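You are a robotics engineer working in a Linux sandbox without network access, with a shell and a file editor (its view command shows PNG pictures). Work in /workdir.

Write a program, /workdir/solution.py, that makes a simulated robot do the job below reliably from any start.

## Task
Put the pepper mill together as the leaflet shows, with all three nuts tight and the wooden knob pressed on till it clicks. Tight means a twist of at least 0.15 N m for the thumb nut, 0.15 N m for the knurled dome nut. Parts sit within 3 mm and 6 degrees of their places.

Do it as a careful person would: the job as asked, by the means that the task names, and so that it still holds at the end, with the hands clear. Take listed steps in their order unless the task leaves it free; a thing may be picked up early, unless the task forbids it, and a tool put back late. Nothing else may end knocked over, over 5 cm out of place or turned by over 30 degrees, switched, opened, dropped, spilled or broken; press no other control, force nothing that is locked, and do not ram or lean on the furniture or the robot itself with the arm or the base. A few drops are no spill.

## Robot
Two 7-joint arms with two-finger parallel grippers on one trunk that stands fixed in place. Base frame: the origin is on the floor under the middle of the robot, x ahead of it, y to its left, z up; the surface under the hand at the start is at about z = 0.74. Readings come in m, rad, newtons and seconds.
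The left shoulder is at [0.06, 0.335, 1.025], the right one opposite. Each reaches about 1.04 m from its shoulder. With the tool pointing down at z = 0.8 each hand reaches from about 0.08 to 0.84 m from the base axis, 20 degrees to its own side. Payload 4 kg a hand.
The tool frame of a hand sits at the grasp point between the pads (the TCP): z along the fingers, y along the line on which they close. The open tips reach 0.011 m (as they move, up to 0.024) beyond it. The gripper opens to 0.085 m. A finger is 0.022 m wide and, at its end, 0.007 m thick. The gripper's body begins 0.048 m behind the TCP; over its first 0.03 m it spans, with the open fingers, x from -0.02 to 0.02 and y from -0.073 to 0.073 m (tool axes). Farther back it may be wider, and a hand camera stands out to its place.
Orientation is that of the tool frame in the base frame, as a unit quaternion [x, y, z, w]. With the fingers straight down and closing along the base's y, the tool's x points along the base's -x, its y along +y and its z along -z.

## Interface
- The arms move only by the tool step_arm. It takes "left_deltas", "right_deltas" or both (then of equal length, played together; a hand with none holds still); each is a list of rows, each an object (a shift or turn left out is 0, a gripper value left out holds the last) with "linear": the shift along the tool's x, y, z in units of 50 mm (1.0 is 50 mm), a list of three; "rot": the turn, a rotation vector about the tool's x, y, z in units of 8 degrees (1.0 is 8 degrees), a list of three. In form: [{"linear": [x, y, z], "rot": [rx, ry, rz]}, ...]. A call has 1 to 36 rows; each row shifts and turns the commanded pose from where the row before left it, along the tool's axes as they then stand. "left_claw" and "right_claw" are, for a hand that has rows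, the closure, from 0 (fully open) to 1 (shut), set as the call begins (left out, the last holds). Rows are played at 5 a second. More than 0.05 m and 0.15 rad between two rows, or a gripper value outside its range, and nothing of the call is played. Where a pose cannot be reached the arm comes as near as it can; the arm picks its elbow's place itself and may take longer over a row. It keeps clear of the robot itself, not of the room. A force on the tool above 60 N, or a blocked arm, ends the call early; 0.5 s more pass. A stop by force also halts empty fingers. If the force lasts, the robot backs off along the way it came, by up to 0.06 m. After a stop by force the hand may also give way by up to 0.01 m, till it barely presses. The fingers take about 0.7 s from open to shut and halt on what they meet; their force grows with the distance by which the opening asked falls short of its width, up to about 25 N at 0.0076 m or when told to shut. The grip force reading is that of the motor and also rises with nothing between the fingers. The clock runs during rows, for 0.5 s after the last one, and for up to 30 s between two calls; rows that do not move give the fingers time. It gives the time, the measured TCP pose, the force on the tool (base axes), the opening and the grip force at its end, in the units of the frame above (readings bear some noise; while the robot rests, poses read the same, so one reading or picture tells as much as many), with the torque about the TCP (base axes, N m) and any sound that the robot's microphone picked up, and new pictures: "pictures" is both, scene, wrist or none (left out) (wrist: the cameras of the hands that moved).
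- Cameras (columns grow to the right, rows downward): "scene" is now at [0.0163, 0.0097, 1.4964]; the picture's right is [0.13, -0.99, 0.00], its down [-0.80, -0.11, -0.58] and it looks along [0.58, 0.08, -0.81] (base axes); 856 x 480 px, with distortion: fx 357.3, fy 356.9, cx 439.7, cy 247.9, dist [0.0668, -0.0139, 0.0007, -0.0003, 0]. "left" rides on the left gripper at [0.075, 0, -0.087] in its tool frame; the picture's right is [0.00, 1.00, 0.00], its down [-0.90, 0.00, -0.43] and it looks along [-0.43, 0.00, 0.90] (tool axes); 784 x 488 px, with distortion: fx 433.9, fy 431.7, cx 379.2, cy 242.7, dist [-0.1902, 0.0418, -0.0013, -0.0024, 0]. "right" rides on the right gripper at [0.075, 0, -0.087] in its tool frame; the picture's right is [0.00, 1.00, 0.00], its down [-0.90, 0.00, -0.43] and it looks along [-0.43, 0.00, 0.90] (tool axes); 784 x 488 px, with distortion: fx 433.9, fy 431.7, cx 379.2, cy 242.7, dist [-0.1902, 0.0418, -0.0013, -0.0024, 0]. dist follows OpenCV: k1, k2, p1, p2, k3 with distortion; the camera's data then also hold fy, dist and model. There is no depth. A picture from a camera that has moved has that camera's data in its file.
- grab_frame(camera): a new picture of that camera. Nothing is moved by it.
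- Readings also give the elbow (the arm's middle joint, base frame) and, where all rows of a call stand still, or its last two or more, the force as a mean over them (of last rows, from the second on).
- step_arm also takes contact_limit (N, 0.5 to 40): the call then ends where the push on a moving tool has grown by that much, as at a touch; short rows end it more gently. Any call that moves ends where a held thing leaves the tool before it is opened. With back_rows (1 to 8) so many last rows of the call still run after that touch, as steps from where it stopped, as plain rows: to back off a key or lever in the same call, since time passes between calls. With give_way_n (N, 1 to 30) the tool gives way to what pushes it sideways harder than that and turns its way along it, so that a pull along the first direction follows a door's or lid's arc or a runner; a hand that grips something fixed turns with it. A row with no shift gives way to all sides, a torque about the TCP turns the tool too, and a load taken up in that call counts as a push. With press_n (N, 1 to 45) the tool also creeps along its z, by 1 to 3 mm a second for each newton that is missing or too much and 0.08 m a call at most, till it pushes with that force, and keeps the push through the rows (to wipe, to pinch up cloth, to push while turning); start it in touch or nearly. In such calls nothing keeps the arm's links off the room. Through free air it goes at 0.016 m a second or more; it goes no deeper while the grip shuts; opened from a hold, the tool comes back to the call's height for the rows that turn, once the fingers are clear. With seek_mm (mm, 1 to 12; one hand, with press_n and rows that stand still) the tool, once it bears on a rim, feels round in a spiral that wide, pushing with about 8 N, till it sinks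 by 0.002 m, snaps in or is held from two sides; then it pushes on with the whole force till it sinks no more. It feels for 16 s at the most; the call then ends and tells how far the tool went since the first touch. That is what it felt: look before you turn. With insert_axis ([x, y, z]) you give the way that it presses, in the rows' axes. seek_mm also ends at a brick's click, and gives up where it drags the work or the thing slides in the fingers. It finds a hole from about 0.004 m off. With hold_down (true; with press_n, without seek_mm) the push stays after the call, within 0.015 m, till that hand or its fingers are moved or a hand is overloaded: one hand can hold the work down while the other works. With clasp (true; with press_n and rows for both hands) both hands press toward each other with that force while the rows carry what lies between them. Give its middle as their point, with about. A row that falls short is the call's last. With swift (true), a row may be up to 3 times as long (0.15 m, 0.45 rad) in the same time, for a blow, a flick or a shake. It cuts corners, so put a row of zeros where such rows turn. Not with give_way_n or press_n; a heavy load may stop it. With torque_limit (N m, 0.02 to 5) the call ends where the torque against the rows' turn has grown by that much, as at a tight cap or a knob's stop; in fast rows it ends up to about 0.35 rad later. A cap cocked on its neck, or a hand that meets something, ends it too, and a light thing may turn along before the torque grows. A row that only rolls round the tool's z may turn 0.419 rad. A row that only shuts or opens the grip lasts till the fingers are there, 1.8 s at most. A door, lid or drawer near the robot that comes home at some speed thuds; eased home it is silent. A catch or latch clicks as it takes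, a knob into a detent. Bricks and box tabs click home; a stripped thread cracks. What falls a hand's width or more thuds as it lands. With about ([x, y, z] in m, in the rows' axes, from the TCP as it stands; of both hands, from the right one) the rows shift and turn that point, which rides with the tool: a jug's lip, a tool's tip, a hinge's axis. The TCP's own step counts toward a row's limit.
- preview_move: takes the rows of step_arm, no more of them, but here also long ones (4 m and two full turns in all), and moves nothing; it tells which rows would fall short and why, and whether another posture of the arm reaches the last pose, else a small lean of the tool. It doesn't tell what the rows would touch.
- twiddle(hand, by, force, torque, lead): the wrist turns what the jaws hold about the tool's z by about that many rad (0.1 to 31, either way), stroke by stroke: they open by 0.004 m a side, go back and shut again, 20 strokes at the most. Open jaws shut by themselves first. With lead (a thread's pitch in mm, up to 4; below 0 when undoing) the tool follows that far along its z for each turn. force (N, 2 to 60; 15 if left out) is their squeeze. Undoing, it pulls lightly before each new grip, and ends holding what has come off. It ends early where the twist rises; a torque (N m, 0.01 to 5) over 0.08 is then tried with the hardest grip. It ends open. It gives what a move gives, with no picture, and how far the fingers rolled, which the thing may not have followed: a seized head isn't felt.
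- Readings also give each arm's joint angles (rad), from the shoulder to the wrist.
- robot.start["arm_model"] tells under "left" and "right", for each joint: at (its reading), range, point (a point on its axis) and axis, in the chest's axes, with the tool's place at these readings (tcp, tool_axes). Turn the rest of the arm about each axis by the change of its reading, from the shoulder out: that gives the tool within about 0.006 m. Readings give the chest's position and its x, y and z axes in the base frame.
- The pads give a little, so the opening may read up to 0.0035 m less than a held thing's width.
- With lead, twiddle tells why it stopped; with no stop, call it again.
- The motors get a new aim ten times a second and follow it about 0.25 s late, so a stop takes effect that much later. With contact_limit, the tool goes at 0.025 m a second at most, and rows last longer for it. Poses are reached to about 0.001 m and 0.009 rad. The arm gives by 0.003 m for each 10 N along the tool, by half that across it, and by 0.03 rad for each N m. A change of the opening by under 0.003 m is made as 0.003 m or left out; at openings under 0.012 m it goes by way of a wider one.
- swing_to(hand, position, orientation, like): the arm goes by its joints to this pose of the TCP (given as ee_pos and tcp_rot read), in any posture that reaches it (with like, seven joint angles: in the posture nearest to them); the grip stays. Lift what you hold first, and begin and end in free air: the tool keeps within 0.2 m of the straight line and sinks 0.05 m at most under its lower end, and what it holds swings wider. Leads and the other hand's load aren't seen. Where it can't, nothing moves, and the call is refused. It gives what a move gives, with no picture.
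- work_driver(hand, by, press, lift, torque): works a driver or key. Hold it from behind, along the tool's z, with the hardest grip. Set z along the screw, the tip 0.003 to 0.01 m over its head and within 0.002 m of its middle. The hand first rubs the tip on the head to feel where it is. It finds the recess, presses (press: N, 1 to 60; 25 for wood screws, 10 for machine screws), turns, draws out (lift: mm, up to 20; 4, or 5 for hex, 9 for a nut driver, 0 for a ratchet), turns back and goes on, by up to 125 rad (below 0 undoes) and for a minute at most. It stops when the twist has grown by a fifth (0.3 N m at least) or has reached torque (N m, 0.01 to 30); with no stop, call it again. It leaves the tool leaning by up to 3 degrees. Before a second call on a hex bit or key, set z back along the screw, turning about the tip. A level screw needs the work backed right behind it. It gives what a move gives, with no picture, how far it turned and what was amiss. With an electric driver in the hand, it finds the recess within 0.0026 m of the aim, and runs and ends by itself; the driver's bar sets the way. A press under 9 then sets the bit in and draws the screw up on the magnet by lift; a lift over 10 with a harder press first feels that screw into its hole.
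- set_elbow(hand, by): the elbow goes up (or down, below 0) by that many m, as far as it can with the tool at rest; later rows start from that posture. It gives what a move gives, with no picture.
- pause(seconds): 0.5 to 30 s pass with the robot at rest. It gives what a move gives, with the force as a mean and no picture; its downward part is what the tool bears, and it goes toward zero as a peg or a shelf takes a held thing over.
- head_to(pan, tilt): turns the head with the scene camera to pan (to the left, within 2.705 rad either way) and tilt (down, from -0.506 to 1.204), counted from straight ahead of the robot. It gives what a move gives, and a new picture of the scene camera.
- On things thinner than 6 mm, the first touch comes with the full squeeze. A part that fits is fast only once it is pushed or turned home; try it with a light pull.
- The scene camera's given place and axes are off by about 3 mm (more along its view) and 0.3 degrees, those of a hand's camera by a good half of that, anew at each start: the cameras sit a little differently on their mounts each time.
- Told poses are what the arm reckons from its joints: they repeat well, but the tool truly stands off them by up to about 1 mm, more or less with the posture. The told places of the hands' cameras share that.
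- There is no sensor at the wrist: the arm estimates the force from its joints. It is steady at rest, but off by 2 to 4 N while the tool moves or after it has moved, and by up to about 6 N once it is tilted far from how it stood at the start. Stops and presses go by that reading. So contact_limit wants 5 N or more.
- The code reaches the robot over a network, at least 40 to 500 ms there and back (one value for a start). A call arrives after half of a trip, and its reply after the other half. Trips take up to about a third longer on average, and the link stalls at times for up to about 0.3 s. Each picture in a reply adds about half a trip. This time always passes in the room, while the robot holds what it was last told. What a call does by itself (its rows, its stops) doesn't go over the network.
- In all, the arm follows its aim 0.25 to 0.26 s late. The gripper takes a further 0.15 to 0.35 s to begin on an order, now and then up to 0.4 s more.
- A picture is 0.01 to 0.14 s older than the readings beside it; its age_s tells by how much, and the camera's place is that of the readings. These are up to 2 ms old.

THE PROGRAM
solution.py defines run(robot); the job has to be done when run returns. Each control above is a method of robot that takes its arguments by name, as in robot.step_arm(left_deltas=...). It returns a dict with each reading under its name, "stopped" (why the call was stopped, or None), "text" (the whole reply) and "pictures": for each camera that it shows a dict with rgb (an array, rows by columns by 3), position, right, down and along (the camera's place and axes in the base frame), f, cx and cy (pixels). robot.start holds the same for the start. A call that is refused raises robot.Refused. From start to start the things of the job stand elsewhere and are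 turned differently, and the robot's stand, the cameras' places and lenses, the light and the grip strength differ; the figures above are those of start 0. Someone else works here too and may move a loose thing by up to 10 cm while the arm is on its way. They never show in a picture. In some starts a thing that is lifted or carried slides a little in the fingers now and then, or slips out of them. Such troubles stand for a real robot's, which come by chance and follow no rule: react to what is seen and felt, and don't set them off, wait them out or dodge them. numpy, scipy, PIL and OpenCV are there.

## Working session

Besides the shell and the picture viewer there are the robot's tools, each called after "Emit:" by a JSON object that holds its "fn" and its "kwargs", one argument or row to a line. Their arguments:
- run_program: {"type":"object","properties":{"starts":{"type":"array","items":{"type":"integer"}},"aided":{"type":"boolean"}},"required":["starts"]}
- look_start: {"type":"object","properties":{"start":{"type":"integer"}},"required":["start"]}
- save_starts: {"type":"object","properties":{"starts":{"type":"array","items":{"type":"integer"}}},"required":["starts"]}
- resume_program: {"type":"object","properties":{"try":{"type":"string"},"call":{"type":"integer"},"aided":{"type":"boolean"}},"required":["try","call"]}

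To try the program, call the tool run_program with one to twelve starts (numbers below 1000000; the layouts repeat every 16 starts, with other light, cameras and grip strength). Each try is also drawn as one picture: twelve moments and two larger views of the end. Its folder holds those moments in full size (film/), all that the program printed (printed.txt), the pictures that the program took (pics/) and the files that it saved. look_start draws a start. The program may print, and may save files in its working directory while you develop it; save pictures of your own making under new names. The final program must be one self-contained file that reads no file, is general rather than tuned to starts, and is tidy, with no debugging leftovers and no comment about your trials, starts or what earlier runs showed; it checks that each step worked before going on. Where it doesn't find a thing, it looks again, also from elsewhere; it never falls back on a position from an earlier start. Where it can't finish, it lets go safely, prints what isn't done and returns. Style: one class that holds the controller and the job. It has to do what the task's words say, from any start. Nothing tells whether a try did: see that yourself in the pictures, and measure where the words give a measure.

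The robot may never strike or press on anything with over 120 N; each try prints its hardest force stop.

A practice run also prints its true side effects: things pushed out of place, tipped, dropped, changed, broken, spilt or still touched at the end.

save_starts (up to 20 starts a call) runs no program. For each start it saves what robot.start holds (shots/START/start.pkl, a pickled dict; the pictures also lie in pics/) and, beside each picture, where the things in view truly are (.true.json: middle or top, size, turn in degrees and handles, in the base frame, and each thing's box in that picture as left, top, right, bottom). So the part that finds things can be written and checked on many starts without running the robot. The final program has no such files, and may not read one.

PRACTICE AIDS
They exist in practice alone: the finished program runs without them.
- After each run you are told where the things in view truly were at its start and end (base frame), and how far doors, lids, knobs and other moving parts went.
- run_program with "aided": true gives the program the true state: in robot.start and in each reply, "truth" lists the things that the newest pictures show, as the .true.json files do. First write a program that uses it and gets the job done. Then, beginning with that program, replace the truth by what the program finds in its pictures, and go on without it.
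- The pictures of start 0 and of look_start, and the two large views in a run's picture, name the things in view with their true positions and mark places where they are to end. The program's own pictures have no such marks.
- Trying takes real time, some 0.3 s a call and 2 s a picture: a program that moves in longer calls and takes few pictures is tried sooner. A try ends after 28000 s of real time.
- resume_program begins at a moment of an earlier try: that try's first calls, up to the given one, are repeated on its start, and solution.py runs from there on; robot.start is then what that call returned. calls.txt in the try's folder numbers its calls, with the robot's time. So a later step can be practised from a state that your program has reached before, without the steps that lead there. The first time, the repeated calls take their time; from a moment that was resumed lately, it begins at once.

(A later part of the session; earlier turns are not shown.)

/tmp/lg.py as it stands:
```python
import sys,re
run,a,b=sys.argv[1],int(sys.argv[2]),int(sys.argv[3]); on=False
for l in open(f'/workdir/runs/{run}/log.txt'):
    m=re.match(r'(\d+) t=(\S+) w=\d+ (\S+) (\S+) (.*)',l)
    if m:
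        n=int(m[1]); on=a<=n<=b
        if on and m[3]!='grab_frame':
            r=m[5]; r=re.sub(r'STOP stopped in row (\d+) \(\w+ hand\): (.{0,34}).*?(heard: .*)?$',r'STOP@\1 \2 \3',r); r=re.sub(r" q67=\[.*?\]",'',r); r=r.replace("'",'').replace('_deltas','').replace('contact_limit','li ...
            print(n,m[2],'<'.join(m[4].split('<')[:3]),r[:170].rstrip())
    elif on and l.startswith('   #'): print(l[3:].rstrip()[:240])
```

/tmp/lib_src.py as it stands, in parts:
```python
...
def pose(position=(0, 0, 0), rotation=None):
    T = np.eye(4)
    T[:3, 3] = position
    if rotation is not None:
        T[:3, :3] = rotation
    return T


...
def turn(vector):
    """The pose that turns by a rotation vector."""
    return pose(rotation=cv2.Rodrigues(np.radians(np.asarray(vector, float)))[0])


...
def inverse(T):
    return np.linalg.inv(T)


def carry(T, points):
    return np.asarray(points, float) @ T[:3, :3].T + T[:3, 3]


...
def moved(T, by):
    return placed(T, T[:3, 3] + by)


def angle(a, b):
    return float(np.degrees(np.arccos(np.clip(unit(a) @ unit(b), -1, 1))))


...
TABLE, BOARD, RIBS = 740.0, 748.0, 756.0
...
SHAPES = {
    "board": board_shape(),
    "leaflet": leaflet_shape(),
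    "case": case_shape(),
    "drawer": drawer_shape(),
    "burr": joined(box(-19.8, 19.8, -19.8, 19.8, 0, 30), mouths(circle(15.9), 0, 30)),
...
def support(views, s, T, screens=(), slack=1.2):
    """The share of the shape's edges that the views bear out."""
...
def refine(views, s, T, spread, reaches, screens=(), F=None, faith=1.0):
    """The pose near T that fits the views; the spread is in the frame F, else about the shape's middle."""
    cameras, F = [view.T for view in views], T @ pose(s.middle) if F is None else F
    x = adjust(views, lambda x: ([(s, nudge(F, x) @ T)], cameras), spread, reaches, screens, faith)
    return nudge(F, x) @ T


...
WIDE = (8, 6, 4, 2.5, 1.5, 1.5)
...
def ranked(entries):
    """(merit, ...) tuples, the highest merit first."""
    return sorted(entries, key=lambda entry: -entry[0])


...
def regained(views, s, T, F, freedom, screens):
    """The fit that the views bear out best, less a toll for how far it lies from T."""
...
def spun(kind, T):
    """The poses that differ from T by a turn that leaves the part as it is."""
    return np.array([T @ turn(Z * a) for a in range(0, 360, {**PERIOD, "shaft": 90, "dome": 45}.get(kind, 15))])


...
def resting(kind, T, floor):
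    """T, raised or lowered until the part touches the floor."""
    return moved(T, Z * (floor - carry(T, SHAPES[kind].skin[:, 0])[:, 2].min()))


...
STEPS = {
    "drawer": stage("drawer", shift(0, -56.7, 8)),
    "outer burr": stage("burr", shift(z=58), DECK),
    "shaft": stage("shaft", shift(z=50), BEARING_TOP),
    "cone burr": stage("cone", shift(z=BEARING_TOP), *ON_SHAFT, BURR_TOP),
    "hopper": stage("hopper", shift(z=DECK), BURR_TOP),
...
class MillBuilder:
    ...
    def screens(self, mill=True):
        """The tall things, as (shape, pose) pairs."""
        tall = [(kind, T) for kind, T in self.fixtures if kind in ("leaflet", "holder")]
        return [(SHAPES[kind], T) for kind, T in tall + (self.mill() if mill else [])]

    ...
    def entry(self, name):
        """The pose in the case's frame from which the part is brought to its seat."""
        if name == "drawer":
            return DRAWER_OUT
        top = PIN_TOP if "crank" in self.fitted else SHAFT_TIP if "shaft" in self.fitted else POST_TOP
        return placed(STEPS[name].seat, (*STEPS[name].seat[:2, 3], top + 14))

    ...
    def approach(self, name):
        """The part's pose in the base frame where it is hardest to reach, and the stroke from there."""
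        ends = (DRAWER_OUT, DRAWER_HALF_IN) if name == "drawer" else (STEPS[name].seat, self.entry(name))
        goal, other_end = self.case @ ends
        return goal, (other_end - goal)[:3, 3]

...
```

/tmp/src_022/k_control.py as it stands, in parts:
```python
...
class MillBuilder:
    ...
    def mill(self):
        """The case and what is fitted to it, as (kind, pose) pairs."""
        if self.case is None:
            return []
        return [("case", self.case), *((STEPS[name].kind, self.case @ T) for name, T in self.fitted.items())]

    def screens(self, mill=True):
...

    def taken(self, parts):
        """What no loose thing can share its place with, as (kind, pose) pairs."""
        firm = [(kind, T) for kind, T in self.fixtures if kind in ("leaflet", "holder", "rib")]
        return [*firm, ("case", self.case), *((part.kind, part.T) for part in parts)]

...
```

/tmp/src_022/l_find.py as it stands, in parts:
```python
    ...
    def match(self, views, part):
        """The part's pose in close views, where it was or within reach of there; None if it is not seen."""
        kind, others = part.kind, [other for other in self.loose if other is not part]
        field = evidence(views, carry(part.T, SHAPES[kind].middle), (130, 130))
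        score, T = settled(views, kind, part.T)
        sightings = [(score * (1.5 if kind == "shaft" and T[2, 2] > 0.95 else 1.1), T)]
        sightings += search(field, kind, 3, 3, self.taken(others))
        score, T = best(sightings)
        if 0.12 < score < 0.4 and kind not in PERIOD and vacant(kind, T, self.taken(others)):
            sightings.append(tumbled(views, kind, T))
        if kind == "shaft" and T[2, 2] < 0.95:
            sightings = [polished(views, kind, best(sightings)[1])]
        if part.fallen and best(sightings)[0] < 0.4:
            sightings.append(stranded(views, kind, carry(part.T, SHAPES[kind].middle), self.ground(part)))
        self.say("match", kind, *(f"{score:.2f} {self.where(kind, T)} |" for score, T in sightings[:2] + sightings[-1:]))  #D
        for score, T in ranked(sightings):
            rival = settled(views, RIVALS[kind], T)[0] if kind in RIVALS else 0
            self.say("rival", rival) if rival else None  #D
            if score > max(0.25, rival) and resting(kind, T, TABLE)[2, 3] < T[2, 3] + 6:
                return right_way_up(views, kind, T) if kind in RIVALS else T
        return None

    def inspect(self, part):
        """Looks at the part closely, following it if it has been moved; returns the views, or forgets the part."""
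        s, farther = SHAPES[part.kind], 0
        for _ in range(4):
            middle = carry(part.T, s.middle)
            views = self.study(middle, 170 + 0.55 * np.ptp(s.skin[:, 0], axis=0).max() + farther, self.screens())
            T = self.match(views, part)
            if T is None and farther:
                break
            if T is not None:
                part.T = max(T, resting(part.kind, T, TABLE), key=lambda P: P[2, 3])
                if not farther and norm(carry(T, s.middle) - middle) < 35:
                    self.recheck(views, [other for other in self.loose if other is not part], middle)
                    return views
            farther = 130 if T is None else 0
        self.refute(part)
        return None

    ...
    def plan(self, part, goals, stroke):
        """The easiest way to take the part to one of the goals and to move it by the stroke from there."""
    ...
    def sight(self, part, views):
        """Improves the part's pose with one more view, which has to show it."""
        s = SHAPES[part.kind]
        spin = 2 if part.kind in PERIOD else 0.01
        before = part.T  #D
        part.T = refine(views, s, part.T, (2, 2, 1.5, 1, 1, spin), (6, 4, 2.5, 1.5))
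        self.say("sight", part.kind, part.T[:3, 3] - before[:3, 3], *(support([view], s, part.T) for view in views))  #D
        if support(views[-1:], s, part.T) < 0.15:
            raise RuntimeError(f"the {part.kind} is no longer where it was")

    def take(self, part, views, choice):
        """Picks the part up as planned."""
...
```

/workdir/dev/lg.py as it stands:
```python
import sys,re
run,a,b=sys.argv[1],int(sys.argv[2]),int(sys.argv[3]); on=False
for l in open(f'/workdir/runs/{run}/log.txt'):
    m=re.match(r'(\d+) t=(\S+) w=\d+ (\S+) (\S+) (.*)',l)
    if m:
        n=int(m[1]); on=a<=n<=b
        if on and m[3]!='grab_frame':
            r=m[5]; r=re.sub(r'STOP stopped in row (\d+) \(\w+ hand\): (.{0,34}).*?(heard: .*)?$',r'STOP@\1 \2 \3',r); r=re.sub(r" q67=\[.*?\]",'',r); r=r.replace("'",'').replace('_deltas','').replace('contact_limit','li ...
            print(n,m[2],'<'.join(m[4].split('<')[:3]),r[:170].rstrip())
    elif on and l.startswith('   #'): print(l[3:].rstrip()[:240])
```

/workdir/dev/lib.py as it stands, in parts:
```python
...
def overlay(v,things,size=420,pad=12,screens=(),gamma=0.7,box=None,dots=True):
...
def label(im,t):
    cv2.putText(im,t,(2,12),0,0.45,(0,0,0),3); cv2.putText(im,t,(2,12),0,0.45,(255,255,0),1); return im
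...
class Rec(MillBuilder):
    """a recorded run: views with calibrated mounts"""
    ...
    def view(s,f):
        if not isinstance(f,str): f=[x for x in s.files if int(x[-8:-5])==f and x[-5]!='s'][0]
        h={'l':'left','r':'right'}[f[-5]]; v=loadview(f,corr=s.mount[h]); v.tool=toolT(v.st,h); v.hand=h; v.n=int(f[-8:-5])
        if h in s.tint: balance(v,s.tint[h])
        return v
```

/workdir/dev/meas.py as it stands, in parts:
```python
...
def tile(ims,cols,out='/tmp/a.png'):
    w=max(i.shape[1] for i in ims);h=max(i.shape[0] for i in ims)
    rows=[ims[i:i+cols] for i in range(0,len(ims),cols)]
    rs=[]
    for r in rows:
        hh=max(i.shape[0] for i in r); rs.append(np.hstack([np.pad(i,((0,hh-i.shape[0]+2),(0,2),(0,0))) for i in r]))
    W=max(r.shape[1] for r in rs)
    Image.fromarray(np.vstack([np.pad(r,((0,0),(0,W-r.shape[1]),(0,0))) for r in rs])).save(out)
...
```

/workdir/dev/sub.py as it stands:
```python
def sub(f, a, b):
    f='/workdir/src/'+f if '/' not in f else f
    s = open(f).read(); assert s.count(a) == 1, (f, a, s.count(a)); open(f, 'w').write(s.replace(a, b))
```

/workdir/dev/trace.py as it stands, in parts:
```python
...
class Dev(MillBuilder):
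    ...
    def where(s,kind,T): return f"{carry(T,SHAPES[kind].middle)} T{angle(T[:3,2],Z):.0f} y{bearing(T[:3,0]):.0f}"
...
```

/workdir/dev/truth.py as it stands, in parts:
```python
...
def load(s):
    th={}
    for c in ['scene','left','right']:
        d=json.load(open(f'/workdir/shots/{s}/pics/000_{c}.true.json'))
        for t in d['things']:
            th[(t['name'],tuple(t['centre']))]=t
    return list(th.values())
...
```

```bash
cd /workdir; dev/py pt.py 022_start53,crank,421,426 2>&1 | tail -3; cat dev/pt.py; python3 dev/lg.py 022_start53 421 426 | cut -c1-160;  python3 dev/lg.py 022_start53 494 520 | cut -c1-160
```

```text
  File "/workdir/dev/meas.py", line 25, in tile
    w=max(i.shape[1] for i in ims);h=max(i.shape[0] for i in ims)
ValueError: max() iterable argument is empty
"""pt.py run kind a b : crops of a part at its true place in views a..b, with support and tones"""
from lib import *
import os
def crops(run,kind,a,b,most=6,size=220):
    r=Rec(run); ims=[]
    for f in r.files:
        n=int(f[-8:-5])
        if not a<=n<=b or f[-5]=='s': continue
        v=r.view(f)
        for t in v.truth or []:
            if NAMES.get(t['name'])!=kind: continue
            T=tpose(t); s=SHAPES[kind]; p=facing(v,s,T)
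            if len(p)<15: continue
            tones=sample(v.tone,project(v,p)[None]/2)[0]
            print(run,n,v.hand[0],f'dist {norm(v.T[:3,3]-T[:3,3]):.0f} sup {support([v],s,T):.2f} paint {paint([v],kind,s,T):.2f} tone',np.median(tones,0),'tint',r.tint[v.hand],'table',np.median(table_tones(v),0)[:3])
            q=project(v,carry(T,s.middle)); k=(30+np.ptp(s.skin[:,0],axis=0).max()*.7)*v.focal[0]/norm(v.T[:3,3]-T[:3,3])
            ims.append(label(overlay(v,[(s,T)],size,box=(*(q-k),*(q+k)),dots=False,gamma=1),f'{run[9:]}/{n}'))
        if len(ims)>=most: break
    return ims
if __name__=='__main__':
    ims=[]
    for spec in sys.argv[1:]:
        run,kind,a,b=spec.split(','); ims+=crops(run,kind,int(a),int(b),int(os.environ.get('MOST',4)))
    tile(ims,int(os.environ.get('COLS',4)))
# gauge collar case 0.72 d[-0.3 -0.  -0.9] -0.1 | collar 0.69 [  0.6  -0.2 132. ] lean[0.5 0.6] y0.4
# CHECKPOINT crank 421 cpu 290
422 1288.0 travel<park<study {left: 17} l:[430.7, 600.3, 1038.5] F[0.3, 0.4, 0.2] g85.3/0.0
423 1291.8 travel<study<inspect {right: 12, right_claw: 0.0} r:[683.0, -266.0, 878.4] F[-1.4, 0.7, -0.9] g84.7/0.1
425 1298.1 travel<study<inspect {right: 26, right_claw: 0.0} r:[691.0, -216.0, 878.8] F[-1.4, 1.9, 0.1] g84.7/0.1
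# match crank 0.47 [ 685.7 -242.3  768.5] T0 y-90 | 0.48 [ 684.  -250.6  756.9] T0 y-89 | 0.41 [ 683.8 -236.9  758.9] T4 y-90 |
# plan crank None 20.00
# plan crank None 20.00
# plan crank None 20.00
# TROUBLE crank no grip on the crank is within reach
# CHECKPOINT trouble 426 cpu 300
495 1507.3 travel<overview<survey {left: 10, left_claw: 0.0, right: 10, right_claw: 0.0} l:[693.0, 310.5, 975.5] F[0.0, 1.3, -1.1] g85.3/0.1 r:[675.6, -101.4, 9
# survey crank 0.61 [ 686.1 -240.6  766.7] T0 y-90
# survey knob 0.43 [ 593.8 -102.9  758.9] T0 y0
# survey dome 0.37 [ 647.1 -101.2  747.8] T0 y23
498 1533.0 travel<park<study {left: 35} l:[430.4, 599.2, 1038.4] F[0.8, 0.2, -0.9] g85.3/0.1
499 1536.1 travel<study<inspect {right: 12, right_claw: 0.0} r:[682.5, -215.4, 877.7] F[-1.8, -0.5, -0.2] g84.7/0.0
501 1542.0 travel<study<inspect {right: 24, right_claw: 0.0} r:[699.6, -262.5, 878.6] F[-2.3, 0.6, -0.4] g84.7/0.1
# match crank 0.45 [ 685.6 -242.2  767.2] T0 y-90 | 0.48 [ 685.1 -237.1  774.5] T0 y-90 | 0.31 [ 685.6 -250.   767.6] T0 y-90 |
# plan crank right 1.81 [ 685.2 -203.6  786.6] lean 0 yaw 90 grip [ 4.   0.  25.1] goal [585.2  18.1 904. ] lean 0 yaw 98
503 1548.4 travel<bring<take {right: 8, right_claw: 0.576} r:[686.1, -202.8, 840.6] F[-0.7, 0.0, 0.2] g36.4/0.1
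# sight crank [-0.3 -0.1  0.3] 0.61 0.34 0.18
505 1551.2 steer<take<fetch {right: 8, lim: 8} r:[685.5, -204.2, 801.0] F[-2.0, -0.6, 0.7] g36.4/0.1
506 1552.5 steer<take<fetch {right: 3, lim: 8} r:[685.6, -203.7, 786.3] F[-1.1, -1.0, 1.0] g36.4/0.0
# sight crank [-0.6 -0.7 -1.3] 0.18 0.13
# TROUBLE crank the crank is no longer where it was
# CHECKPOINT trouble 507 cpu 380
508 1554.7 notice_loss<recover<persist {seconds: 1}
509 1557.2 steer<clear_hands<recover {right: 9, lim: 15} r:[683.6, -204.7, 828.2] F[-0.7, -0.5, 0.0] g36.4/0.1
510 1561.3 travel<park<clear_hands {right: 17} r:[430.9, -600.8, 1037.2] F[-0.6, 0.1, 0.7] g36.4/0.1
511 1566.0 travel<study<inspect {right: 16, right_claw: 0.0} r:[698.9, -259.6, 885.1] F[-1.5, 1.1, 0.4] g85.3/0.1
513 1571.6 travel<study<inspect {right: 22, right_claw: 0.0} r:[690.8, -213.5, 885.2] F[-0.8, 0.0, 0.6] g85.3/0.0
# match crank 0.40 [ 685.7 -237.6  772.3] T1 y-89 | 0.42 [ 685.1 -243.1  767.8] T0 y-90 | 0.33 [ 684.9 -249.7  763.8] T4 y-90 |
# plan crank right 3.69 [ 685.1 -209.6  782. ] lean 0 yaw 90 grip [ 4.   0.  27.3] goal [585.2  18.1 906.2] lean 0 yaw 98
515 1581.2 travel<bring<take {right: 25, right_claw: 0.576} r:[686.1, -210.5, 837.0] F[-1.4, 0.1, 0.2] g36.0/0.0
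# sight crank [-0.1  0.4  0.2] 0.20 0.63 0.22
517 1584.3 steer<take<fetch {right: 9, lim: 8} r:[685.1, -208.0, 796.6] F[-1.1, 0.7, 0.9] g36.0/0.0
518 1585.5 steer<take<fetch {right: 3, lim: 8} r:[685.3, -208.5, 782.0] F[-0.7, 0.3, 0.7] g36.0/0.1
# sight crank [-0.2  0.1  0.3] 0.24 0.15
520 1587.3 set_fingers<take<fetch {right: 1, right_claw: 1.0} r:[685.5, -208.8, 783.0] F[-0.6, -0.2, 0.3] g22.1/30.3
# gripped crank 22.10 [-3.4  0.  26.8] [-4.   0.  27.3]
```

```bash
cd /workdir; cat > /tmp/t.py <<'E'
from lib import *
r=Rec('022_start53'); s=SHAPES['crank']; ims=[]
T=pose((685.7,-242.3,768.5))@turn(Z*-89.6)@pose(-s.middle)
for n in (424,426,500,502,504,507):
    v=r.view(n); P=refine([v],s,T,(3,3,.1,.1,.1,2),WIDE)
    print(n,support([v],s,T),support([v],s,P),carry(P,s.middle))
    ims.append(label(overlay(v,[(s,T)],420,25),str(n)))
tile(ims,3)
E
dev/py /tmp/t.py
```

```text
424 0.1777318448150796 0.7353135819160934 [ 682.73 -242.17  768.49]
426 0.6663226192510698 0.6716391706875539 [ 685.66 -242.26  768.5 ]
500 0.5984263674595475 0.6500814348030464 [ 685.56 -241.73  768.5 ]
502 0.18221967144176104 0.6122833990314105 [ 683.2  -243.58  768.5 ]
504 0.21682367451399095 0.2338275971568827 [ 685.57 -242.71  768.5 ]
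507 0.10989143951719062 0.3268953340086725 [ 684.08 -242.79  768.5 ]
```

View /tmp/a.png

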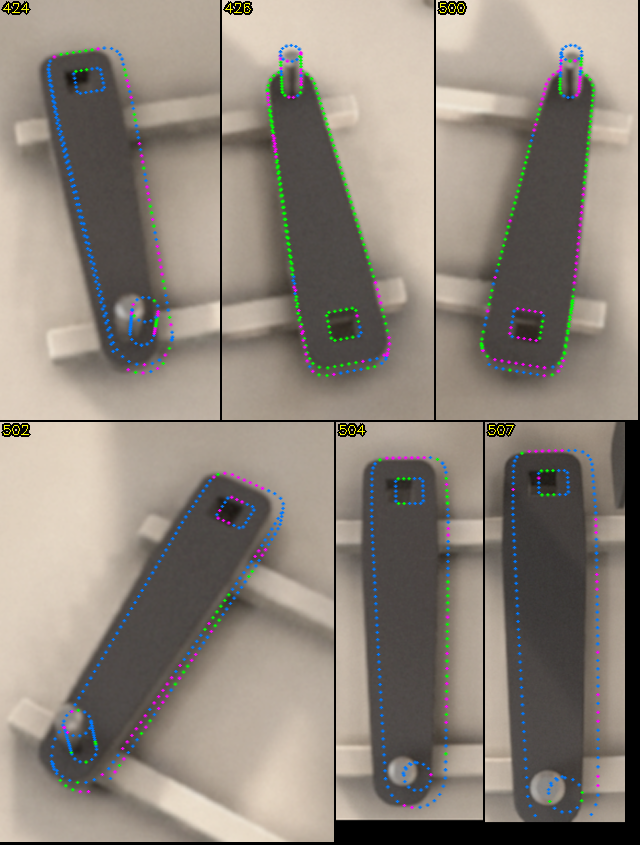

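```bash
cd /workdir; grep -H "# sight" runs/022_*/log.txt | awk '{ if ($NF<0.36) print }' | cut -c6-140; grep -h "# sight" runs/022_*/log.txt | wc -l; echo; grep -H "# plan" runs/022_*/log.txt | grep -v 022_start25 | awk '{ if ($6>6) print }' | cut -c6-170; grep -H TROUBLE runs/022_*/printed.txt | cut -c6-140; sed -n 95,206p src/c_vision.py
```

```text
022_start18/log.txt:   # sight hopper [ 0.2 -0.1 -2.1] 0.65 0.75 0.04
022_start25/log.txt:   # sight bridge [ 0.3 -0.1  0.7] 0.87 0.79 0.32
022_start25/log.txt:   # sight bridge [ 0.6 -0.3  1.4] 0.68 0.84 0.33
022_start25/log.txt:   # sight bridge [0.7 0.1 1.1] 0.67 0.84 0.34
022_start25/log.txt:   # sight bridge [ 0.5 -0.3  1.2] 0.65 0.79 0.35
022_start25/log.txt:   # sight bridge [ 0.6 -0.1  1.1] 0.72 0.83 0.34
022_start25/log.txt:   # sight bridge [ 0.6 -0.1  1.2] 0.75 0.80 0.34
022_start25/log.txt:   # sight bridge [ 0.5 -0.3  1.2] 0.71 0.78 0.34
022_start25/log.txt:   # sight bridge [ 0.6 -0.1  1.3] 0.75 0.83 0.34
022_start25/log.txt:   # sight bridge [ 0.6 -0.1  1.1] 0.75 0.80 0.32
022_start25/log.txt:   # sight bridge [ 0.1  0.  -0.3] 0.87 0.91 0.20
022_start25/log.txt:   # sight bridge [ 0.6 -0.3  1.3] 0.75 0.80 0.32
022_start25/log.txt:   # sight bridge [ 0.6 -0.1  0.8] 0.75 0.85 0.34
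022_start25/log.txt:   # sight bridge [ 0.5 -0.2  1.1] 0.76 0.77 0.32
022_start25/log.txt:   # sight bridge [ 0.6 -0.   1.1] 0.76 0.83 0.34
022_start25/log.txt:   # sight bridge [ 0.6 -0.   0.5] 0.75 0.86 0.34
022_start25/log.txt:   # sight bridge [ 0.3 -0.1  0.5] 0.86 0.90 0.28
022_start25/log.txt:   # sight bridge [ 0.2 -0.3  0.3] 0.84 0.88 0.22
022_start27/log.txt:   # sight nut [-0.1  0.   0.1] 0.71 0.06
022_start51/log.txt:   # sight cone [-0.  -0.1 -2.9] 0.54 0.77 0.29
022_start51/log.txt:   # sight bush [-0.1 -0.1 -0. ] 0.79 0.03
022_start51/log.txt:   # sight knob [ 0.1  0.2 -0.2] 0.71 0.73 0.25
022_start53/log.txt:   # sight bridge [ 0.2 -0.4 -0.5] 0.22 0.67 0.29
022_start53/log.txt:   # sight bridge [-0.2 -0.1 -0.3] 0.31 0.21
022_start53/log.txt:   # sight nut [ 0.2 -0.2 -0.4] 0.65 0.49 0.26
022_start53/log.txt:   # sight nut [ 0.5  0.3 -0. ] 0.34 0.34
022_start53/log.txt:   # sight nut [-0.   0.2 -1. ] 0.37 0.73 0.28
022_start53/log.txt:   # sight crank [-0.3 -0.1  0.3] 0.61 0.34 0.18
022_start53/log.txt:   # sight crank [-0.6 -0.7 -1.3] 0.18 0.13
022_start53/log.txt:   # sight crank [-0.1  0.4  0.2] 0.20 0.63 0.22
022_start53/log.txt:   # sight crank [-0.2  0.1  0.3] 0.24 0.15
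022_start53/log.txt:   # sight dome [ 0.   0.2 -1. ] 0.26 0.54 0.29
022_start53/log.txt:   # sight dome [-0.7 -0.3  0.5] 0.31 0.31
022_start54/log.txt:   # sight burr [-0.1 -0.   0. ] 0.84 0.70 0.30
022_start54/log.txt:   # sight bush [ 0.3 -0.2 -0.2] 0.74 0.59 0.28
022_start54/log.txt:   # sight crank [ 0.  -0.  -0.3] 0.58 0.63 0.12
022_start60/log.txt:   # sight nut [ 0.  -0.2 -0.9] 0.79 0.37 0.32
022_start60/log.txt:   # sight bush [ 0.2 -0.1  0.1] 0.78 0.01
022_start60/log.txt:   # sight crank [0.3 0.3 0.7] 0.70 0.64 0.15
022_start60/log.txt:   # sight knob [-0.  -0.  -1.8] 0.69 0.47 0.15
022_start60/log.txt:   # sight knob [ 0.1 -0.1 -2.4] 0.80 0.39 0.18
022_start60/log.txt:   # sight knob [-0.3 -0.6  0.4] 0.20 0.24
022_start61/log.txt:   # sight knob [-0.4  0.  -0.2] 0.41 0.73 0.30
384

022_start18/log.txt:   # plan collar right 16.14 [ 575.4 -300.2  772.3] lean 0 yaw -180 grip [ 0.  0. 27.] goal [572.   24.8 898.5] lean 0 yaw 94
022_start18/log.txt:   # plan collar None 20.00
022_start18/log.txt:   # plan collar None 20.00
022_start18/log.txt:   # plan collar None 20.00
022_start18/log.txt:   # plan crank right 6.22 [ 635.5 -246.7  776.9] lean 30 yaw -90 grip [-8.4  0.  24.7] goal [ 383.  -199.8  768.7] lean 30 yaw 120
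022_start18/log.txt:   # plan collar None 20.00
022_start18/log.txt:   # plan collar None 20.00
022_start18/log.txt:   # plan collar None 20.00
022_start18/log.txt:   # plan collar None 20.00
022_start18/log.txt:   # plan collar None 20.00
022_start18/log.txt:   # plan collar None 20.00
022_start18/log.txt:   # plan collar None 20.00
022_start18/log.txt:   # plan collar None 20.00
022_start18/log.txt:   # plan collar None 20.00
022_start23/log.txt:   # plan crank right 7.47 [ 635.2 -202.3  780.2] lean 15 yaw 90 grip [-2.4  0.  27.2] goal [582.1  17.6 906.8] lean 15 yaw 121
022_start53/log.txt:   # plan crank None 20.00
022_start53/log.txt:   # plan crank None 20.00
022_start53/log.txt:   # plan crank None 20.00
022_start53/log.txt:   # plan crank None 20.00
022_start53/log.txt:   # plan crank None 20.00
022_start53/log.txt:   # plan crank None 20.00
022_start53/log.txt:   # plan crank None 20.00
022_start53/log.txt:   # plan crank None 20.00
022_start53/log.txt:   # plan crank None 20.00
022_start53/log.txt:   # plan crank None 20.00
022_start53/log.txt:   # plan crank None 20.00
022_start53/log.txt:   # plan crank None 20.00
022_start53/log.txt:   # plan dome right 6.35 [ 647.8 -104.1  768.2] lean 15 yaw 114 grip [-1.6  0.  28.2] goal [585.3  19.7 915.8] lean 15 yaw 98
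022_start54/log.txt:   # plan crank None 20.00
022_start54/log.txt:   # plan crank None 20.00
022_start54/log.txt:   # plan crank None 20.00
022_start60/log.txt:   # plan collar None 20.00
022_start60/log.txt:   # plan collar None 20.00
022_start60/log.txt:   # plan collar None 20.00
022_start18/printed.txt:177 TROUBLE hopper the hopper is no longer where it was
022_start18/printed.txt:478 TROUBLE collar the collar slipped out of the fingers
022_start18/printed.txt:545 TROUBLE collar no grip on the collar is within reach
022_start18/printed.txt:560 TROUBLE collar no grip on the collar is within reach
022_start18/printed.txt:618 TROUBLE collar the collar was not found
022_start23/printed.txt:159 TROUBLE shaft the shaft did not come down to its seat
022_start25/printed.txt:266 TROUBLE bridge the bridge slipped out of the fingers
022_start25/printed.txt:340 TROUBLE bridge the bridge slipped out of the fingers
022_start25/printed.txt:421 TROUBLE bridge no grip on the bridge suits its seat
022_start25/printed.txt:503 TROUBLE bridge no grip on the bridge suits its seat
022_start25/printed.txt:586 TROUBLE bridge no grip on the bridge suits its seat
022_start25/printed.txt:666 TROUBLE bridge no grip on the bridge suits its seat
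022_start25/printed.txt:748 TROUBLE bridge no grip on the bridge suits its seat
022_start25/printed.txt:803 TROUBLE bridge the bridge slipped out of the fingers
022_start27/printed.txt:32 TROUBLE drawer the nut is no longer where it was
022_start51/printed.txt:345 TROUBLE bush the bush is no longer where it was
022_start53/printed.txt:426 TROUBLE crank no grip on the crank is within reach
022_start53/printed.txt:433 TROUBLE crank no grip on the crank is within reach
022_start53/printed.txt:440 TROUBLE crank no grip on the crank is within reach
022_start53/printed.txt:447 TROUBLE crank no grip on the crank is within reach
022_start53/printed.txt:507 TROUBLE crank the crank is no longer where it was
022_start54/printed.txt:434 TROUBLE crank the crank is no longer where it was
022_start60/printed.txt:244 TROUBLE left thumb nut stopped in row 8 (right hand): the held thing left the tool; the commanded pose is n
022_start60/printed.txt:260 TROUBLE left thumb nut stopped in row 19 (right hand): the held thing left the tool; the commanded pose is 
022_start60/printed.txt:381 TROUBLE bush the bush is no longer where it was
022_start60/printed.txt:435 TROUBLE collar the crank is no longer where it was
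022_start60/printed.txt:566 TROUBLE knob the knob is no longer where it was
    before, here, after = across[:, :-4], across[:, 2:-2], across[:, 4:]
    clarity *= (here >= across[:, 1:-3]) & (here > across[:, 3:-1])
    rows = np.arange(len(pixels))
    peak = (clarity * np.exp(-(offsets[2:-2] / reach) ** 2)).argmax(1)
    a, b, c = before[rows, peak], here[rows, peak], after[rows, peak]
    return offsets[2 + peak] + np.clip(0.5 * (c - a) / np.maximum(2 * b - a - c, 1e-6), -0.5, 0.5), clarity[rows, peak]


def support(views, s, T, screens=(), slack=1.2):
    """The share of the shape's edges that the views bear out."""
    found = total = 0.0
    for view in views:
        index, weights = outline(view, s, T, screens)
        if len(index):
            offsets, clarity = nearest_edges(view, *in_picture(view, T, s.edges[index]), 2.0)
            found += (weights * clarity * np.exp(-0.5 * (offsets / slack) ** 2)).sum()
            total += weights.sum()
    return found / max(total, 12.0)


def nudge(F, x):
    """The motion that turns about the frame F by x[3:6] and shifts along it by x[:3]."""
    return about(F, pose(x[:3]) @ turn(x[3:6]))


def adjust(views, layout, spread, reaches, screens=(), faith=1.0):
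    """Finds the parameters x for which the shapes' edges best meet those in the views.

    layout(x) gives the (shape, pose) pairs and each view's camera pose; x is expected
    within spread of zero, and faith weighs the edges against that.
    """
    spread = np.asarray(spread, float)
    x = np.zeros(len(spread))
    for reach in reaches:
        things, cameras = layout(x)
        matches = []
        for v, view in enumerate(views):
            view = SimpleNamespace(**{**vars(view), "T": cameras[v]})
            for k, (s, T) in enumerate(things):
                index, weights = outline(view, s, T, [*screens, *things[:k], *things[k + 1:]])
                if len(index):
                    pixels, normals = in_picture(view, T, s.edges[index])
                    offsets, clarity = nearest_edges(view, pixels, normals, reach)
                    matches.append((v, k, index, normals, (pixels * normals).sum(1) + offsets, weights * clarity))
        if not matches:
            break

        def misses(values):
            now, lenses = layout(values)
            return np.concatenate([
                (project(views[v], carry(now[k][1], now[k][0].edges[index, 0]), lenses[v]) * normals).sum(1) - aims
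                for v, k, index, normals, aims, _ in matches])

        trust = faith * np.concatenate([m[-1] for m in matches])
        start = misses(x)
        slopes = np.stack([(misses(x + 0.01 * e) - start) * 100 for e in np.eye(len(x))], 1) * spread
        step = np.zeros(len(x))
        for _ in range(4):
            weights = trust / (1 + ((start + slopes @ step) / (0.4 * reach)) ** 2) ** 2 / max(1.0, reach / 2) ** 2
            information = slopes.T @ (slopes * weights[:, None]) + np.eye(len(x))
            step = -np.linalg.solve(information, slopes.T @ (weights * start) + x / spread)
        x = x + step * spread
    return x


def refine(views, s, T, spread, reaches, screens=(), F=None, faith=1.0):
    """The pose near T that fits the views; the spread is in the frame F, else about the shape's middle."""
    cameras, F = [view.T for view in views], T @ pose(s.middle) if F is None else F
    x = adjust(views, lambda x: ([(s, nudge(F, x) @ T)], cameras), spread, reaches, screens, faith)
    return nudge(F, x) @ T


def edge_maps(view, slack):
    """For each of eight directions, how clear an edge lies within slack pixels."""
    gx, gy = view.slopes
    xx, xy, yy = (np.einsum("ijk,ijk->ij", a, b, dtype=np.float32) for a, b in ((gx, gx), (gx, gy), (gy, gy)))
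    maps = []
    for a in np.arange(8) * np.pi / 8:
        c, s = np.float32(np.cos(a)), np.float32(np.sin(a))
        power = np.maximum(c * c * xx + 2 * c * s * xy + s * s * yy, 0)
        across, askew = np.sqrt(power), np.sqrt(np.maximum(xx + yy - power, 0))
        ratio = np.maximum(across - 1.5 * askew, 0) / view.faint
        crest = across / (cv2.dilate(across, np.ones((3, 3))) + 0.1)
        clarity = cv2.dilate(ratio ** 2 / (1 + ratio ** 2) * crest ** 2,
                             cv2.getStructuringElement(cv2.MORPH_ELLIPSE, (2 * slack - 1,) * 2))
        maps.append((255 * cv2.GaussianBlur(clarity, (0, 0), 0.7 * slack)).astype(np.uint8))
    return np.stack(maps)


def grid(spans, pitch):
    axes = [np.arange(-int(span / pitch), int(span / pitch) + 1) * pitch for span in spans]
    return np.stack(np.meshgrid(*axes), -1).reshape(-1, len(spans))


def sweep(views, s, T, offsets, slack=2, screens=(), most=90):
    """How well the shape's edges meet those in the views when it is moved by each of the offsets."""
    found, total = np.zeros(len(offsets)), 0.0
    for view in views:
        index, weights = outline(view, s, T, screens, most)
        if len(index) < 6:
            continue
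        normals = in_picture(view, T, s.edges[index])[1]
        ways = np.round(np.arctan2(normals[:, 1], normals[:, 0]) * 8 / np.pi).astype(int) % 8
        pixels = project(view, carry(T, s.edges[index, 0]) + offsets[:, None])
        u, v = np.moveaxis(np.clip(pixels + 1.5, 0, view.size + 1).astype(int), -1, 0)
        if slack not in view.responses:
            view.responses[slack] = np.pad(edge_maps(view, slack), ((0, 0), (1, 1), (1, 1)))
        found += view.responses[slack][ways, v, u] @ weights / 255
        total += weights.sum()
    return found / max(total, 12.0)
```

```bash
cd /workdir; cat > /tmp/e.py <<'E'
from sub import sub
sub('k_control.py','''        """The case and what is fitted to it, as (kind, pose) pairs."""
        if self.case is None:
            return []
        return [("case", self.case), *((STEPS[name].kind, self.case @ T) for name, T in self.fitted.items())]
''','''        """The case and what is fitted to it, as (kind, pose) pairs; the shaft upright, as the parts draw it."""
        if self.case is None:
            return []
        fitted = {name: STEPS[name].seat if name == "shaft" else T for name, T in self.fitted.items()}
        return [("case", self.case), *((STEPS[name].kind, self.case @ T) for name, T in fitted.items())]
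''')
sub('k_control.py','''    def taken(self, parts):
''','''    def sunk(self, kind, T):
        """How deep a part at T would reach into the table, a board or a rib."""
        skin = carry(T, SHAPES[kind].skin[:, 0])
        depths = [0.0, TABLE - skin[:, 2].min()]
        for name, place in self.fixtures:
            if name in ("board", "rib"):
                corner, points = SHAPES[name].skin[:, 0].max(0), carry(inverse(place), skin)
                depths.extend(corner[2] - points[(abs(points) < corner - 3)[:, :2].all(1), 2])
        return max(depths)

    def taken(self, parts):
''')
sub('l_find.py','''            if score > max(0.25, rival) and resting(kind, T, TABLE)[2, 3] < T[2, 3] + 6:
''','''            if score > max(0.25, rival) and self.sunk(kind, T) < 6:
''')
sub('l_find.py','''                part.T = max(T, resting(part.kind, T, TABLE), key=lambda P: P[2, 3])
''','''                part.T = moved(T, self.sunk(part.kind, T) * Z)
''')
sub('l_find.py','''        """Improves the part's pose with one more view, which has to show it."""
''','''        """Improves the part's pose with one more view, which has to show it and decides where the views differ."""
''')
sub('l_find.py','''        part.T = refine(views, s, part.T, (2, 2, 1.5, 1, 1, spin), (6, 4, 2.5, 1.5))
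''','''        part.T = refine(views, s, part.T, (2, 2, 1.5, 1, 1, spin), (6, 4, 2.5, 1.5))
        if support(views[-1:], s, part.T) < 0.35:
            T = regained(views[-1:], s, part.T, pose(carry(part.T, s.middle)), "glimpse", ())
            if support(views[-1:], s, T) > 0.4:
                part.T = T
''')
E
dev/py /tmp/e.py; cat > /tmp/t.py <<'E'
from lib import *
import re,os
for run in sorted(os.listdir('/workdir/runs')):
    if not run.startswith('022') or run.endswith('25'): continue
    r=Rec(run); cks=sorted(glob.glob(r.d+'/ck_*.pkl')); vars(r).update(pickle.load(open(cks[1],'rb')))
    out=[]
    for l in open(r.d+'/log.txt'):
        m=re.match(r'\s*# match (\w+) (.*)',l)
        if not m: continue
        kind=m[1]; res=[]
        for sc,p,t,y in re.findall(r'(\d\.\d+) \[([^\]]*)\] T(\d+) y(-?\d+)',m[2]):
            if int(t)>6 : continue
            T=pose(np.array(p.split(),float))@turn(Z*float(y))@pose(-SHAPES[kind].middle); res.append((float(sc),r.sunk(kind,T)))
        if res and max(res)[0]>0.25 and max(res)[1]>1.5: out.append(f'{kind} {max(res)[0]:.2f}:{max(res)[1]:.1f}')
    print(run,out)
E
dev/py /tmp/t.py
```

```text
022_start18 ['drawer 0.35:7.5', 'burr 0.45:1.9', 'cone 0.83:2.5', 'hopper 0.48:2.1', 'hopper 0.50:1.6', 'hopper 0.53:1.8', 'bridge 0.67:2.3', 'nut 0.58:2.6', 'nut 0.67:2.5', 'bush 0.84:2.3', 'collar 0.48:2.6', 'collar 0.57:3.8', 'collar 0.56:2.6', 'crank 0.77:3.8', 'collar 0.57:2.9', 'collar 0.40:3.3', 'collar 0.50:2.8', 'collar 0.26:3.5', 'collar 0.54:3.0', 'collar 0.34:10.1', 'collar 0.33:10.0', 'collar 0.43:2.5', 'crank 0.65:1.8', 'dome 0.64:2.1']
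022_start23 ['drawer 0.54:3.2', 'bridge 0.72:2.1', 'nut 0.47:2.4', 'nut 0.52:2.1', 'bush 0.55:2.1', 'collar 0.44:1.7', 'crank 0.65:2.9', 'dome 0.69:2.1']
022_start27 ['nut 0.57:2.4', 'nut 0.55:1.9', 'nut 0.61:1.9', 'drawer 0.55:2.8', 'burr 0.59:2.0', 'cone 0.80:2.5']
022_start30 ['drawer 0.36:6.8']
022_start48 ['drawer 0.68:1.9', 'burr 0.45:1.6', 'cone 0.63:2.4', 'bush 0.58:2.1']
022_start51 ['drawer 0.42:2.5', 'burr 0.32:2.4', 'cone 0.42:3.1', 'hopper 0.50:1.7', 'crank 0.75:2.2', 'dome 0.55:1.7']
022_start53 ['nut 0.32:1.6', 'drawer 0.45:2.8', 'burr 0.30:1.7', 'hopper 0.61:1.9', 'crank 0.48:12.1', 'crank 0.39:6.5', 'crank 0.41:6.6', 'crank 0.41:6.7', 'dome 0.42:1.8']
022_start54 ['drawer 0.35:6.9']
022_start60 ['collar 0.38:1.6', 'crank 0.73:2.5']
022_start61 ['drawer 0.62:2.0', 'burr 0.41:2.2', 'shaft 0.83:1.8', 'cone 0.72:2.7', 'hopper 0.45:2.1', 'nut 0.60:1.6', 'nut 0.45:1.6']
022_start65 []
```

```bash
cd /workdir; for r in 18 30 54 23; do echo $r; grep "survey drawer\|match drawer\|sight drawer\|gripped drawer\|plan drawer" runs/022_start$r/log.txt | cut -c1-200; done; grep -l "" shots/*/ -r --include=*.true.json | head -3; python3 - <<'E'
import json,glob
for s in (2,14,6,7):
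    for f in glob.glob(f'/workdir/shots/{s}/pics/*scene*.true.json'):
        d=json.load(open(f)); d=d if isinstance(d,list) else list(d.values())[0]
        print(s,[ (t['centre'],t.get('yaw')) for t in d if t['name']=='mill drawer'])
E
```

```text
18
   # survey drawer 0.23 [521.6 453.5 766.1] T7 y-169
   # match drawer 0.18 [522.9 452.8 765.2] T6 y-169 | 0.35 [522.9 462.9 757.5] T3 y-169 | 0.06 [509.6 518.2 766.5] T0 y10 |
   # plan drawer left 0.12 [539.2 509.  781.9] lean 3 yaw -169 grip [-24.    3.2  41.2] goal [396.6  34.6 791.4] lean 0 yaw -85
   # sight drawer [ 0.1 -1.4 -2. ] 0.56 0.60 0.61
   # sight drawer [0.6 0.2 0.7] 0.61 0.45
   # gripped drawer 7.30 [-23.6  -3.2  39.9] [-24.   -3.2  41.2]
30
   # survey drawer 0.36 [567.7 529.1 763.3] T5 y-2
   # match drawer 0.21 [566.9 528.1 763.9] T4 y-2 | 0.36 [566.6 534.7 758.2] T3 y-1 | 0.07 [624.  472.9 767. ] T7 y-96 |
   # plan drawer left 0.45 [589.9 494.1 786.4] lean 3 yaw 179 grip [24.   3.2 41.2] goal [346.4  61.1 791.4] lean 0 yaw 99
   # sight drawer [-0.2 -1.6  4. ] 0.59 0.64 0.69
   # sight drawer [-0.1  0.   0.1] 0.68 0.59
   # gripped drawer 7.20 [-23.9   3.2  40.9] [-24.    3.2  41.2]
54
   # survey drawer 0.38 [513.4 376.5 762.6] T4 y-171
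   # match drawer 0.45 [514.2 377.4 761. ] T7 y-171 | 0.35 [513.5 378.6 758.1] T3 y-171 | 0.06 [604.4 424.3 760.1] T5 y-168 |
   # plan drawer left 0.16 [531.1 424.4 781.5] lean 7 yaw -171 grip [-24.    3.2  41.2] goal [409.8 -51.8 791.4] lean 0 yaw -87
   # sight drawer [-0.  -0.1 -1.7] 0.63 0.66 0.61
   # sight drawer [-0.  -0.   0.8] 0.67 0.71
   # gripped drawer 7.20 [-24.6  -3.2  40.9] [-24.   -3.2  41.2]
23
   # survey drawer 0.61 [451.6 413.4 763.2] T5 y55
   # match drawer 0.54 [453.1 414.  761.8] T4 y55 | 0.49 [453.1 414.  761.8] T4 y55 | 0.05 [503.8 348.6 756.4] T3 y-125 |
   # plan drawer left 0.45 [498.8 410.2 790.3] lean 4 yaw -125 grip [24.   3.2 41.2] goal [445.2 -98.4 791.4] lean 0 yaw 123
   # sight drawer [-0.1 -0.1 -1.1] 0.64 0.73 0.65
   # sight drawer [0.4 0.7 0.6] 0.75 0.70
   # gripped drawer 6.90 [-22.8   3.2  41.3] [-24.    3.2  41.2]
shots/0/pics/000_scene.true.json
shots/0/pics/000_right.true.json
shots/0/pics/000_left.true.jsonTraceback (most recent call last):
  File "<stdin>", line 5, in <module>
TypeError: 'float' object is not iterable
```

```bash
cd /workdir; cat > /tmp/e.py <<'E'
from sub import sub
sub('l_find.py','''        for score, T in ranked(sightings):
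            rival = settled''','''        for score, T in sorted(sightings, key=lambda entry: self.sunk(kind, entry[1]) / 80 - entry[0]):
            rival = settled''')
sub('l_find.py','''            if score > max(0.25, rival) and self.sunk(kind, T) < 6:
''','''            if score > max(0.25, rival) and resting(kind, T, TABLE)[2, 3] < T[2, 3] + 6:
''')
sub('l_find.py','''                part.T = moved(T, self.sunk(part.kind, T) * Z)
''','''                part.T = moved(T, min(self.sunk(part.kind, T), 5) * Z)
''')
E
dev/py /tmp/e.py; cat > /tmp/t.py <<'E'
from lib import *
import re,os
def replay(run,kind,after):
    r=Rec(run); cks=[c for c in sorted(glob.glob(r.d+'/ck_*.pkl')) if int(c[-7:-4])<=max(after,1)]
    vars(r).update(pickle.load(open((cks if after else sorted(glob.glob(r.d+'/ck_*.pkl'))[:2])[-1],'rb')))
    lines=open(r.d+'/log.txt').read().split('\n'); n=0; ns=[]; part=None; ups=[]
    for l in lines:
        m=re.match(r'\s*(\d+) ',l)
        if m: n=int(m[1])
        if f'# survey {kind}' in l and not after:
            sc,p,t,y=re.findall(r'(\d\.\d+) \[([^\]]*)\] T(\d+) y(-?\d+)',l)[0]
            part=SimpleNamespace(kind=kind,T=pose(np.array(p.split(),float))@turn(Z*float(y))@pose(-SHAPES[kind].middle),fallen=False); r.fitted={}
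        if n>=after and f'# match {kind}' in l and not ns: ns=[n]
        if ns and f'# sight {kind}' in l and len(ups)<2: ups.append(n)
    part=part or [p for p in r.loose if p.kind==kind][0]
    nums=sorted(int(f[-8:-5]) for f in r.files if f[-5]!='s')
    def V(k):
        v=r.view(k); v.screens+=r.screens(); return v
    vs=[V(k) for k in [k for k in nums if k<=ns[0]+1][-2:]]
    r.say=lambda *a: print('   ',*[f'{x:.2f}' if isinstance(x,float) else x for x in a]); r.where=lambda k,T:f'{carry(T,SHAPES[k].middle).round(1)} T{angle(T[:3,2],Z):.0f} s{r.sunk(k,T):.1f}'; r.told=lambda T:''
    print(run,kind,[v.n for v in vs],ups)
    T=r.match(vs,part); part.T=moved(T,min(r.sunk(kind,T),5)*Z); print('    ->',r.where(kind,part.T))
    r.state=vs[-1].st; name=[n for n,s in STEPS.items() if s.kind==kind][0]; goal,stroke=r.approach(name); r.plan(part,spun(kind,goal),stroke)
    for k,u in enumerate(ups):
        if u-ns[0]>12: break
        vs=[*vs[-2+k:],V(u+1)]
        try: r.sight(part,vs)
        except RuntimeError as e: print('    ',e)
        print('    ->',r.where(kind,part.T))
for a in sys.argv[1:]:
    s,k,n=a.split(','); replay('022_start'+s,k,int(n))
E
export OMP_NUM_THREADS=1 OPENBLAS_NUM_THREADS=1; ls runs/022_start54/ck* runs/022_start60/ck* | xargs -n1 basename | tr '\n' ' '; (dev/py /tmp/t.py 18,drawer,0 30,drawer,0 54,drawer,0 18,collar,409 > /tmp/o1 2>&1 &) ; sleep 2; dev/py /tmp/t.py 53,crank,421 53,crank,507 53,bridge,217 60,knob,540; sleep 5; cat /tmp/o1
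```

```text
ck_000.pkl ck_086.pkl ck_117.pkl ck_145.pkl ck_184.pkl ck_212.pkl ck_246.pkl ck_296.pkl ck_346.pkl ck_384.pkl ck_415.pkl ck_434.pkl ck_465.pkl ck_536.pkl ck_000.pkl ck_073.pkl ck_101.pkl ck_130.pkl ck_168.pkl ck_197.pkl ck_231.pkl ck_244.pkl ck_260.pkl ck_317.pkl ck_371.pkl ck_381.pkl ck_424.pkl ck_435.pkl ck_476.pkl ck_506.pkl ck_558.pkl ck_566.pkl 022_start53 crank [424, 426] [504, 507]
    match crank 0.47 [ 685.7 -242.3  768.5] T0 s0.5 | 0.48 [ 684.  -250.6  756.9] T0 s12.1 | 0.41 [ 683.8 -236.9  758.9] T4 s12.1 |
    -> [ 685.7 -242.3  769. ] T0 s0.0
    plan crank right 1.99  grip [ 4.    0.   25.85] goal 
022_start53 crank [512, 514] [516, 519]
    match crank 0.40 [ 685.7 -237.6  772.3] T1 s0.0 | 0.42 [ 685.1 -243.1  767.8] T0 s1.2 | 0.33 [ 684.9 -249.7  763.8] T4 s7.2 |
    -> [ 685.1 -243.1  769. ] T0 s0.0
    plan crank right 1.99  grip [ 4.    0.   25.85] goal 
022_start18 drawer [23, 25] [27, 30]
    match drawer 0.17 [521.2 455.1 764.3] T4 s3.6 | 0.34 [522.9 463.  757.4] T3 s7.2 | 0.06 [509.6 518.3 766.4] T0 s0.0 |
    -> [522.9 463.  762.4] T3 s2.2
    plan drawer left 0.12  grip [-24.     3.2   41.18] goal 
Traceback (most recent call last):
  File "/tmp/t.py", line 31, in <module>
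    s,k,n=a.split(','); replay('022_start'+s,k,int(n))
                        ~~~~~~^^^^^^^^^^^^^^^^^^^^^^^^
  File "/tmp/t.py", line 26, in replay
    vs=[*vs[-2+k:],V(u+1)]
                   ~^^^^^
  File "/tmp/t.py", line 18, in V
    v=r.view(k); v.screens+=r.screens(); return v
  File "/workdir/dev/lib.py", line 44, in view
    if not isinstance(f,str): f=[x for x in s.files if int(x[-8:-5])==f and x[-5]!='s'][0]
                                ~~~~~~~~~~~~~~~~~~~~~~~~~~~~~~~~~~~~~~~~~~~~~~~~~~~~~~~^^^
IndexError: list index out of rangeTraceback (most recent call last):
  File "/tmp/t.py", line 31, in <module>
    s,k,n=a.split(','); replay('022_start'+s,k,int(n))
                        ~~~~~~^^^^^^^^^^^^^^^^^^^^^^^^
  File "/tmp/t.py", line 26, in replay
    vs=[*vs[-2+k:],V(u+1)]
                   ~^^^^^
  File "/tmp/t.py", line 18, in V
    v=r.view(k); v.screens+=r.screens(); return v
  File "/workdir/dev/lib.py", line 44, in view
    if not isinstance(f,str): f=[x for x in s.files if int(x[-8:-5])==f and x[-5]!='s'][0]
                                ~~~~~~~~~~~~~~~~~~~~~~~~~~~~~~~~~~~~~~~~~~~~~~~~~~~~~~~^^^
IndexError: list index out of range
```

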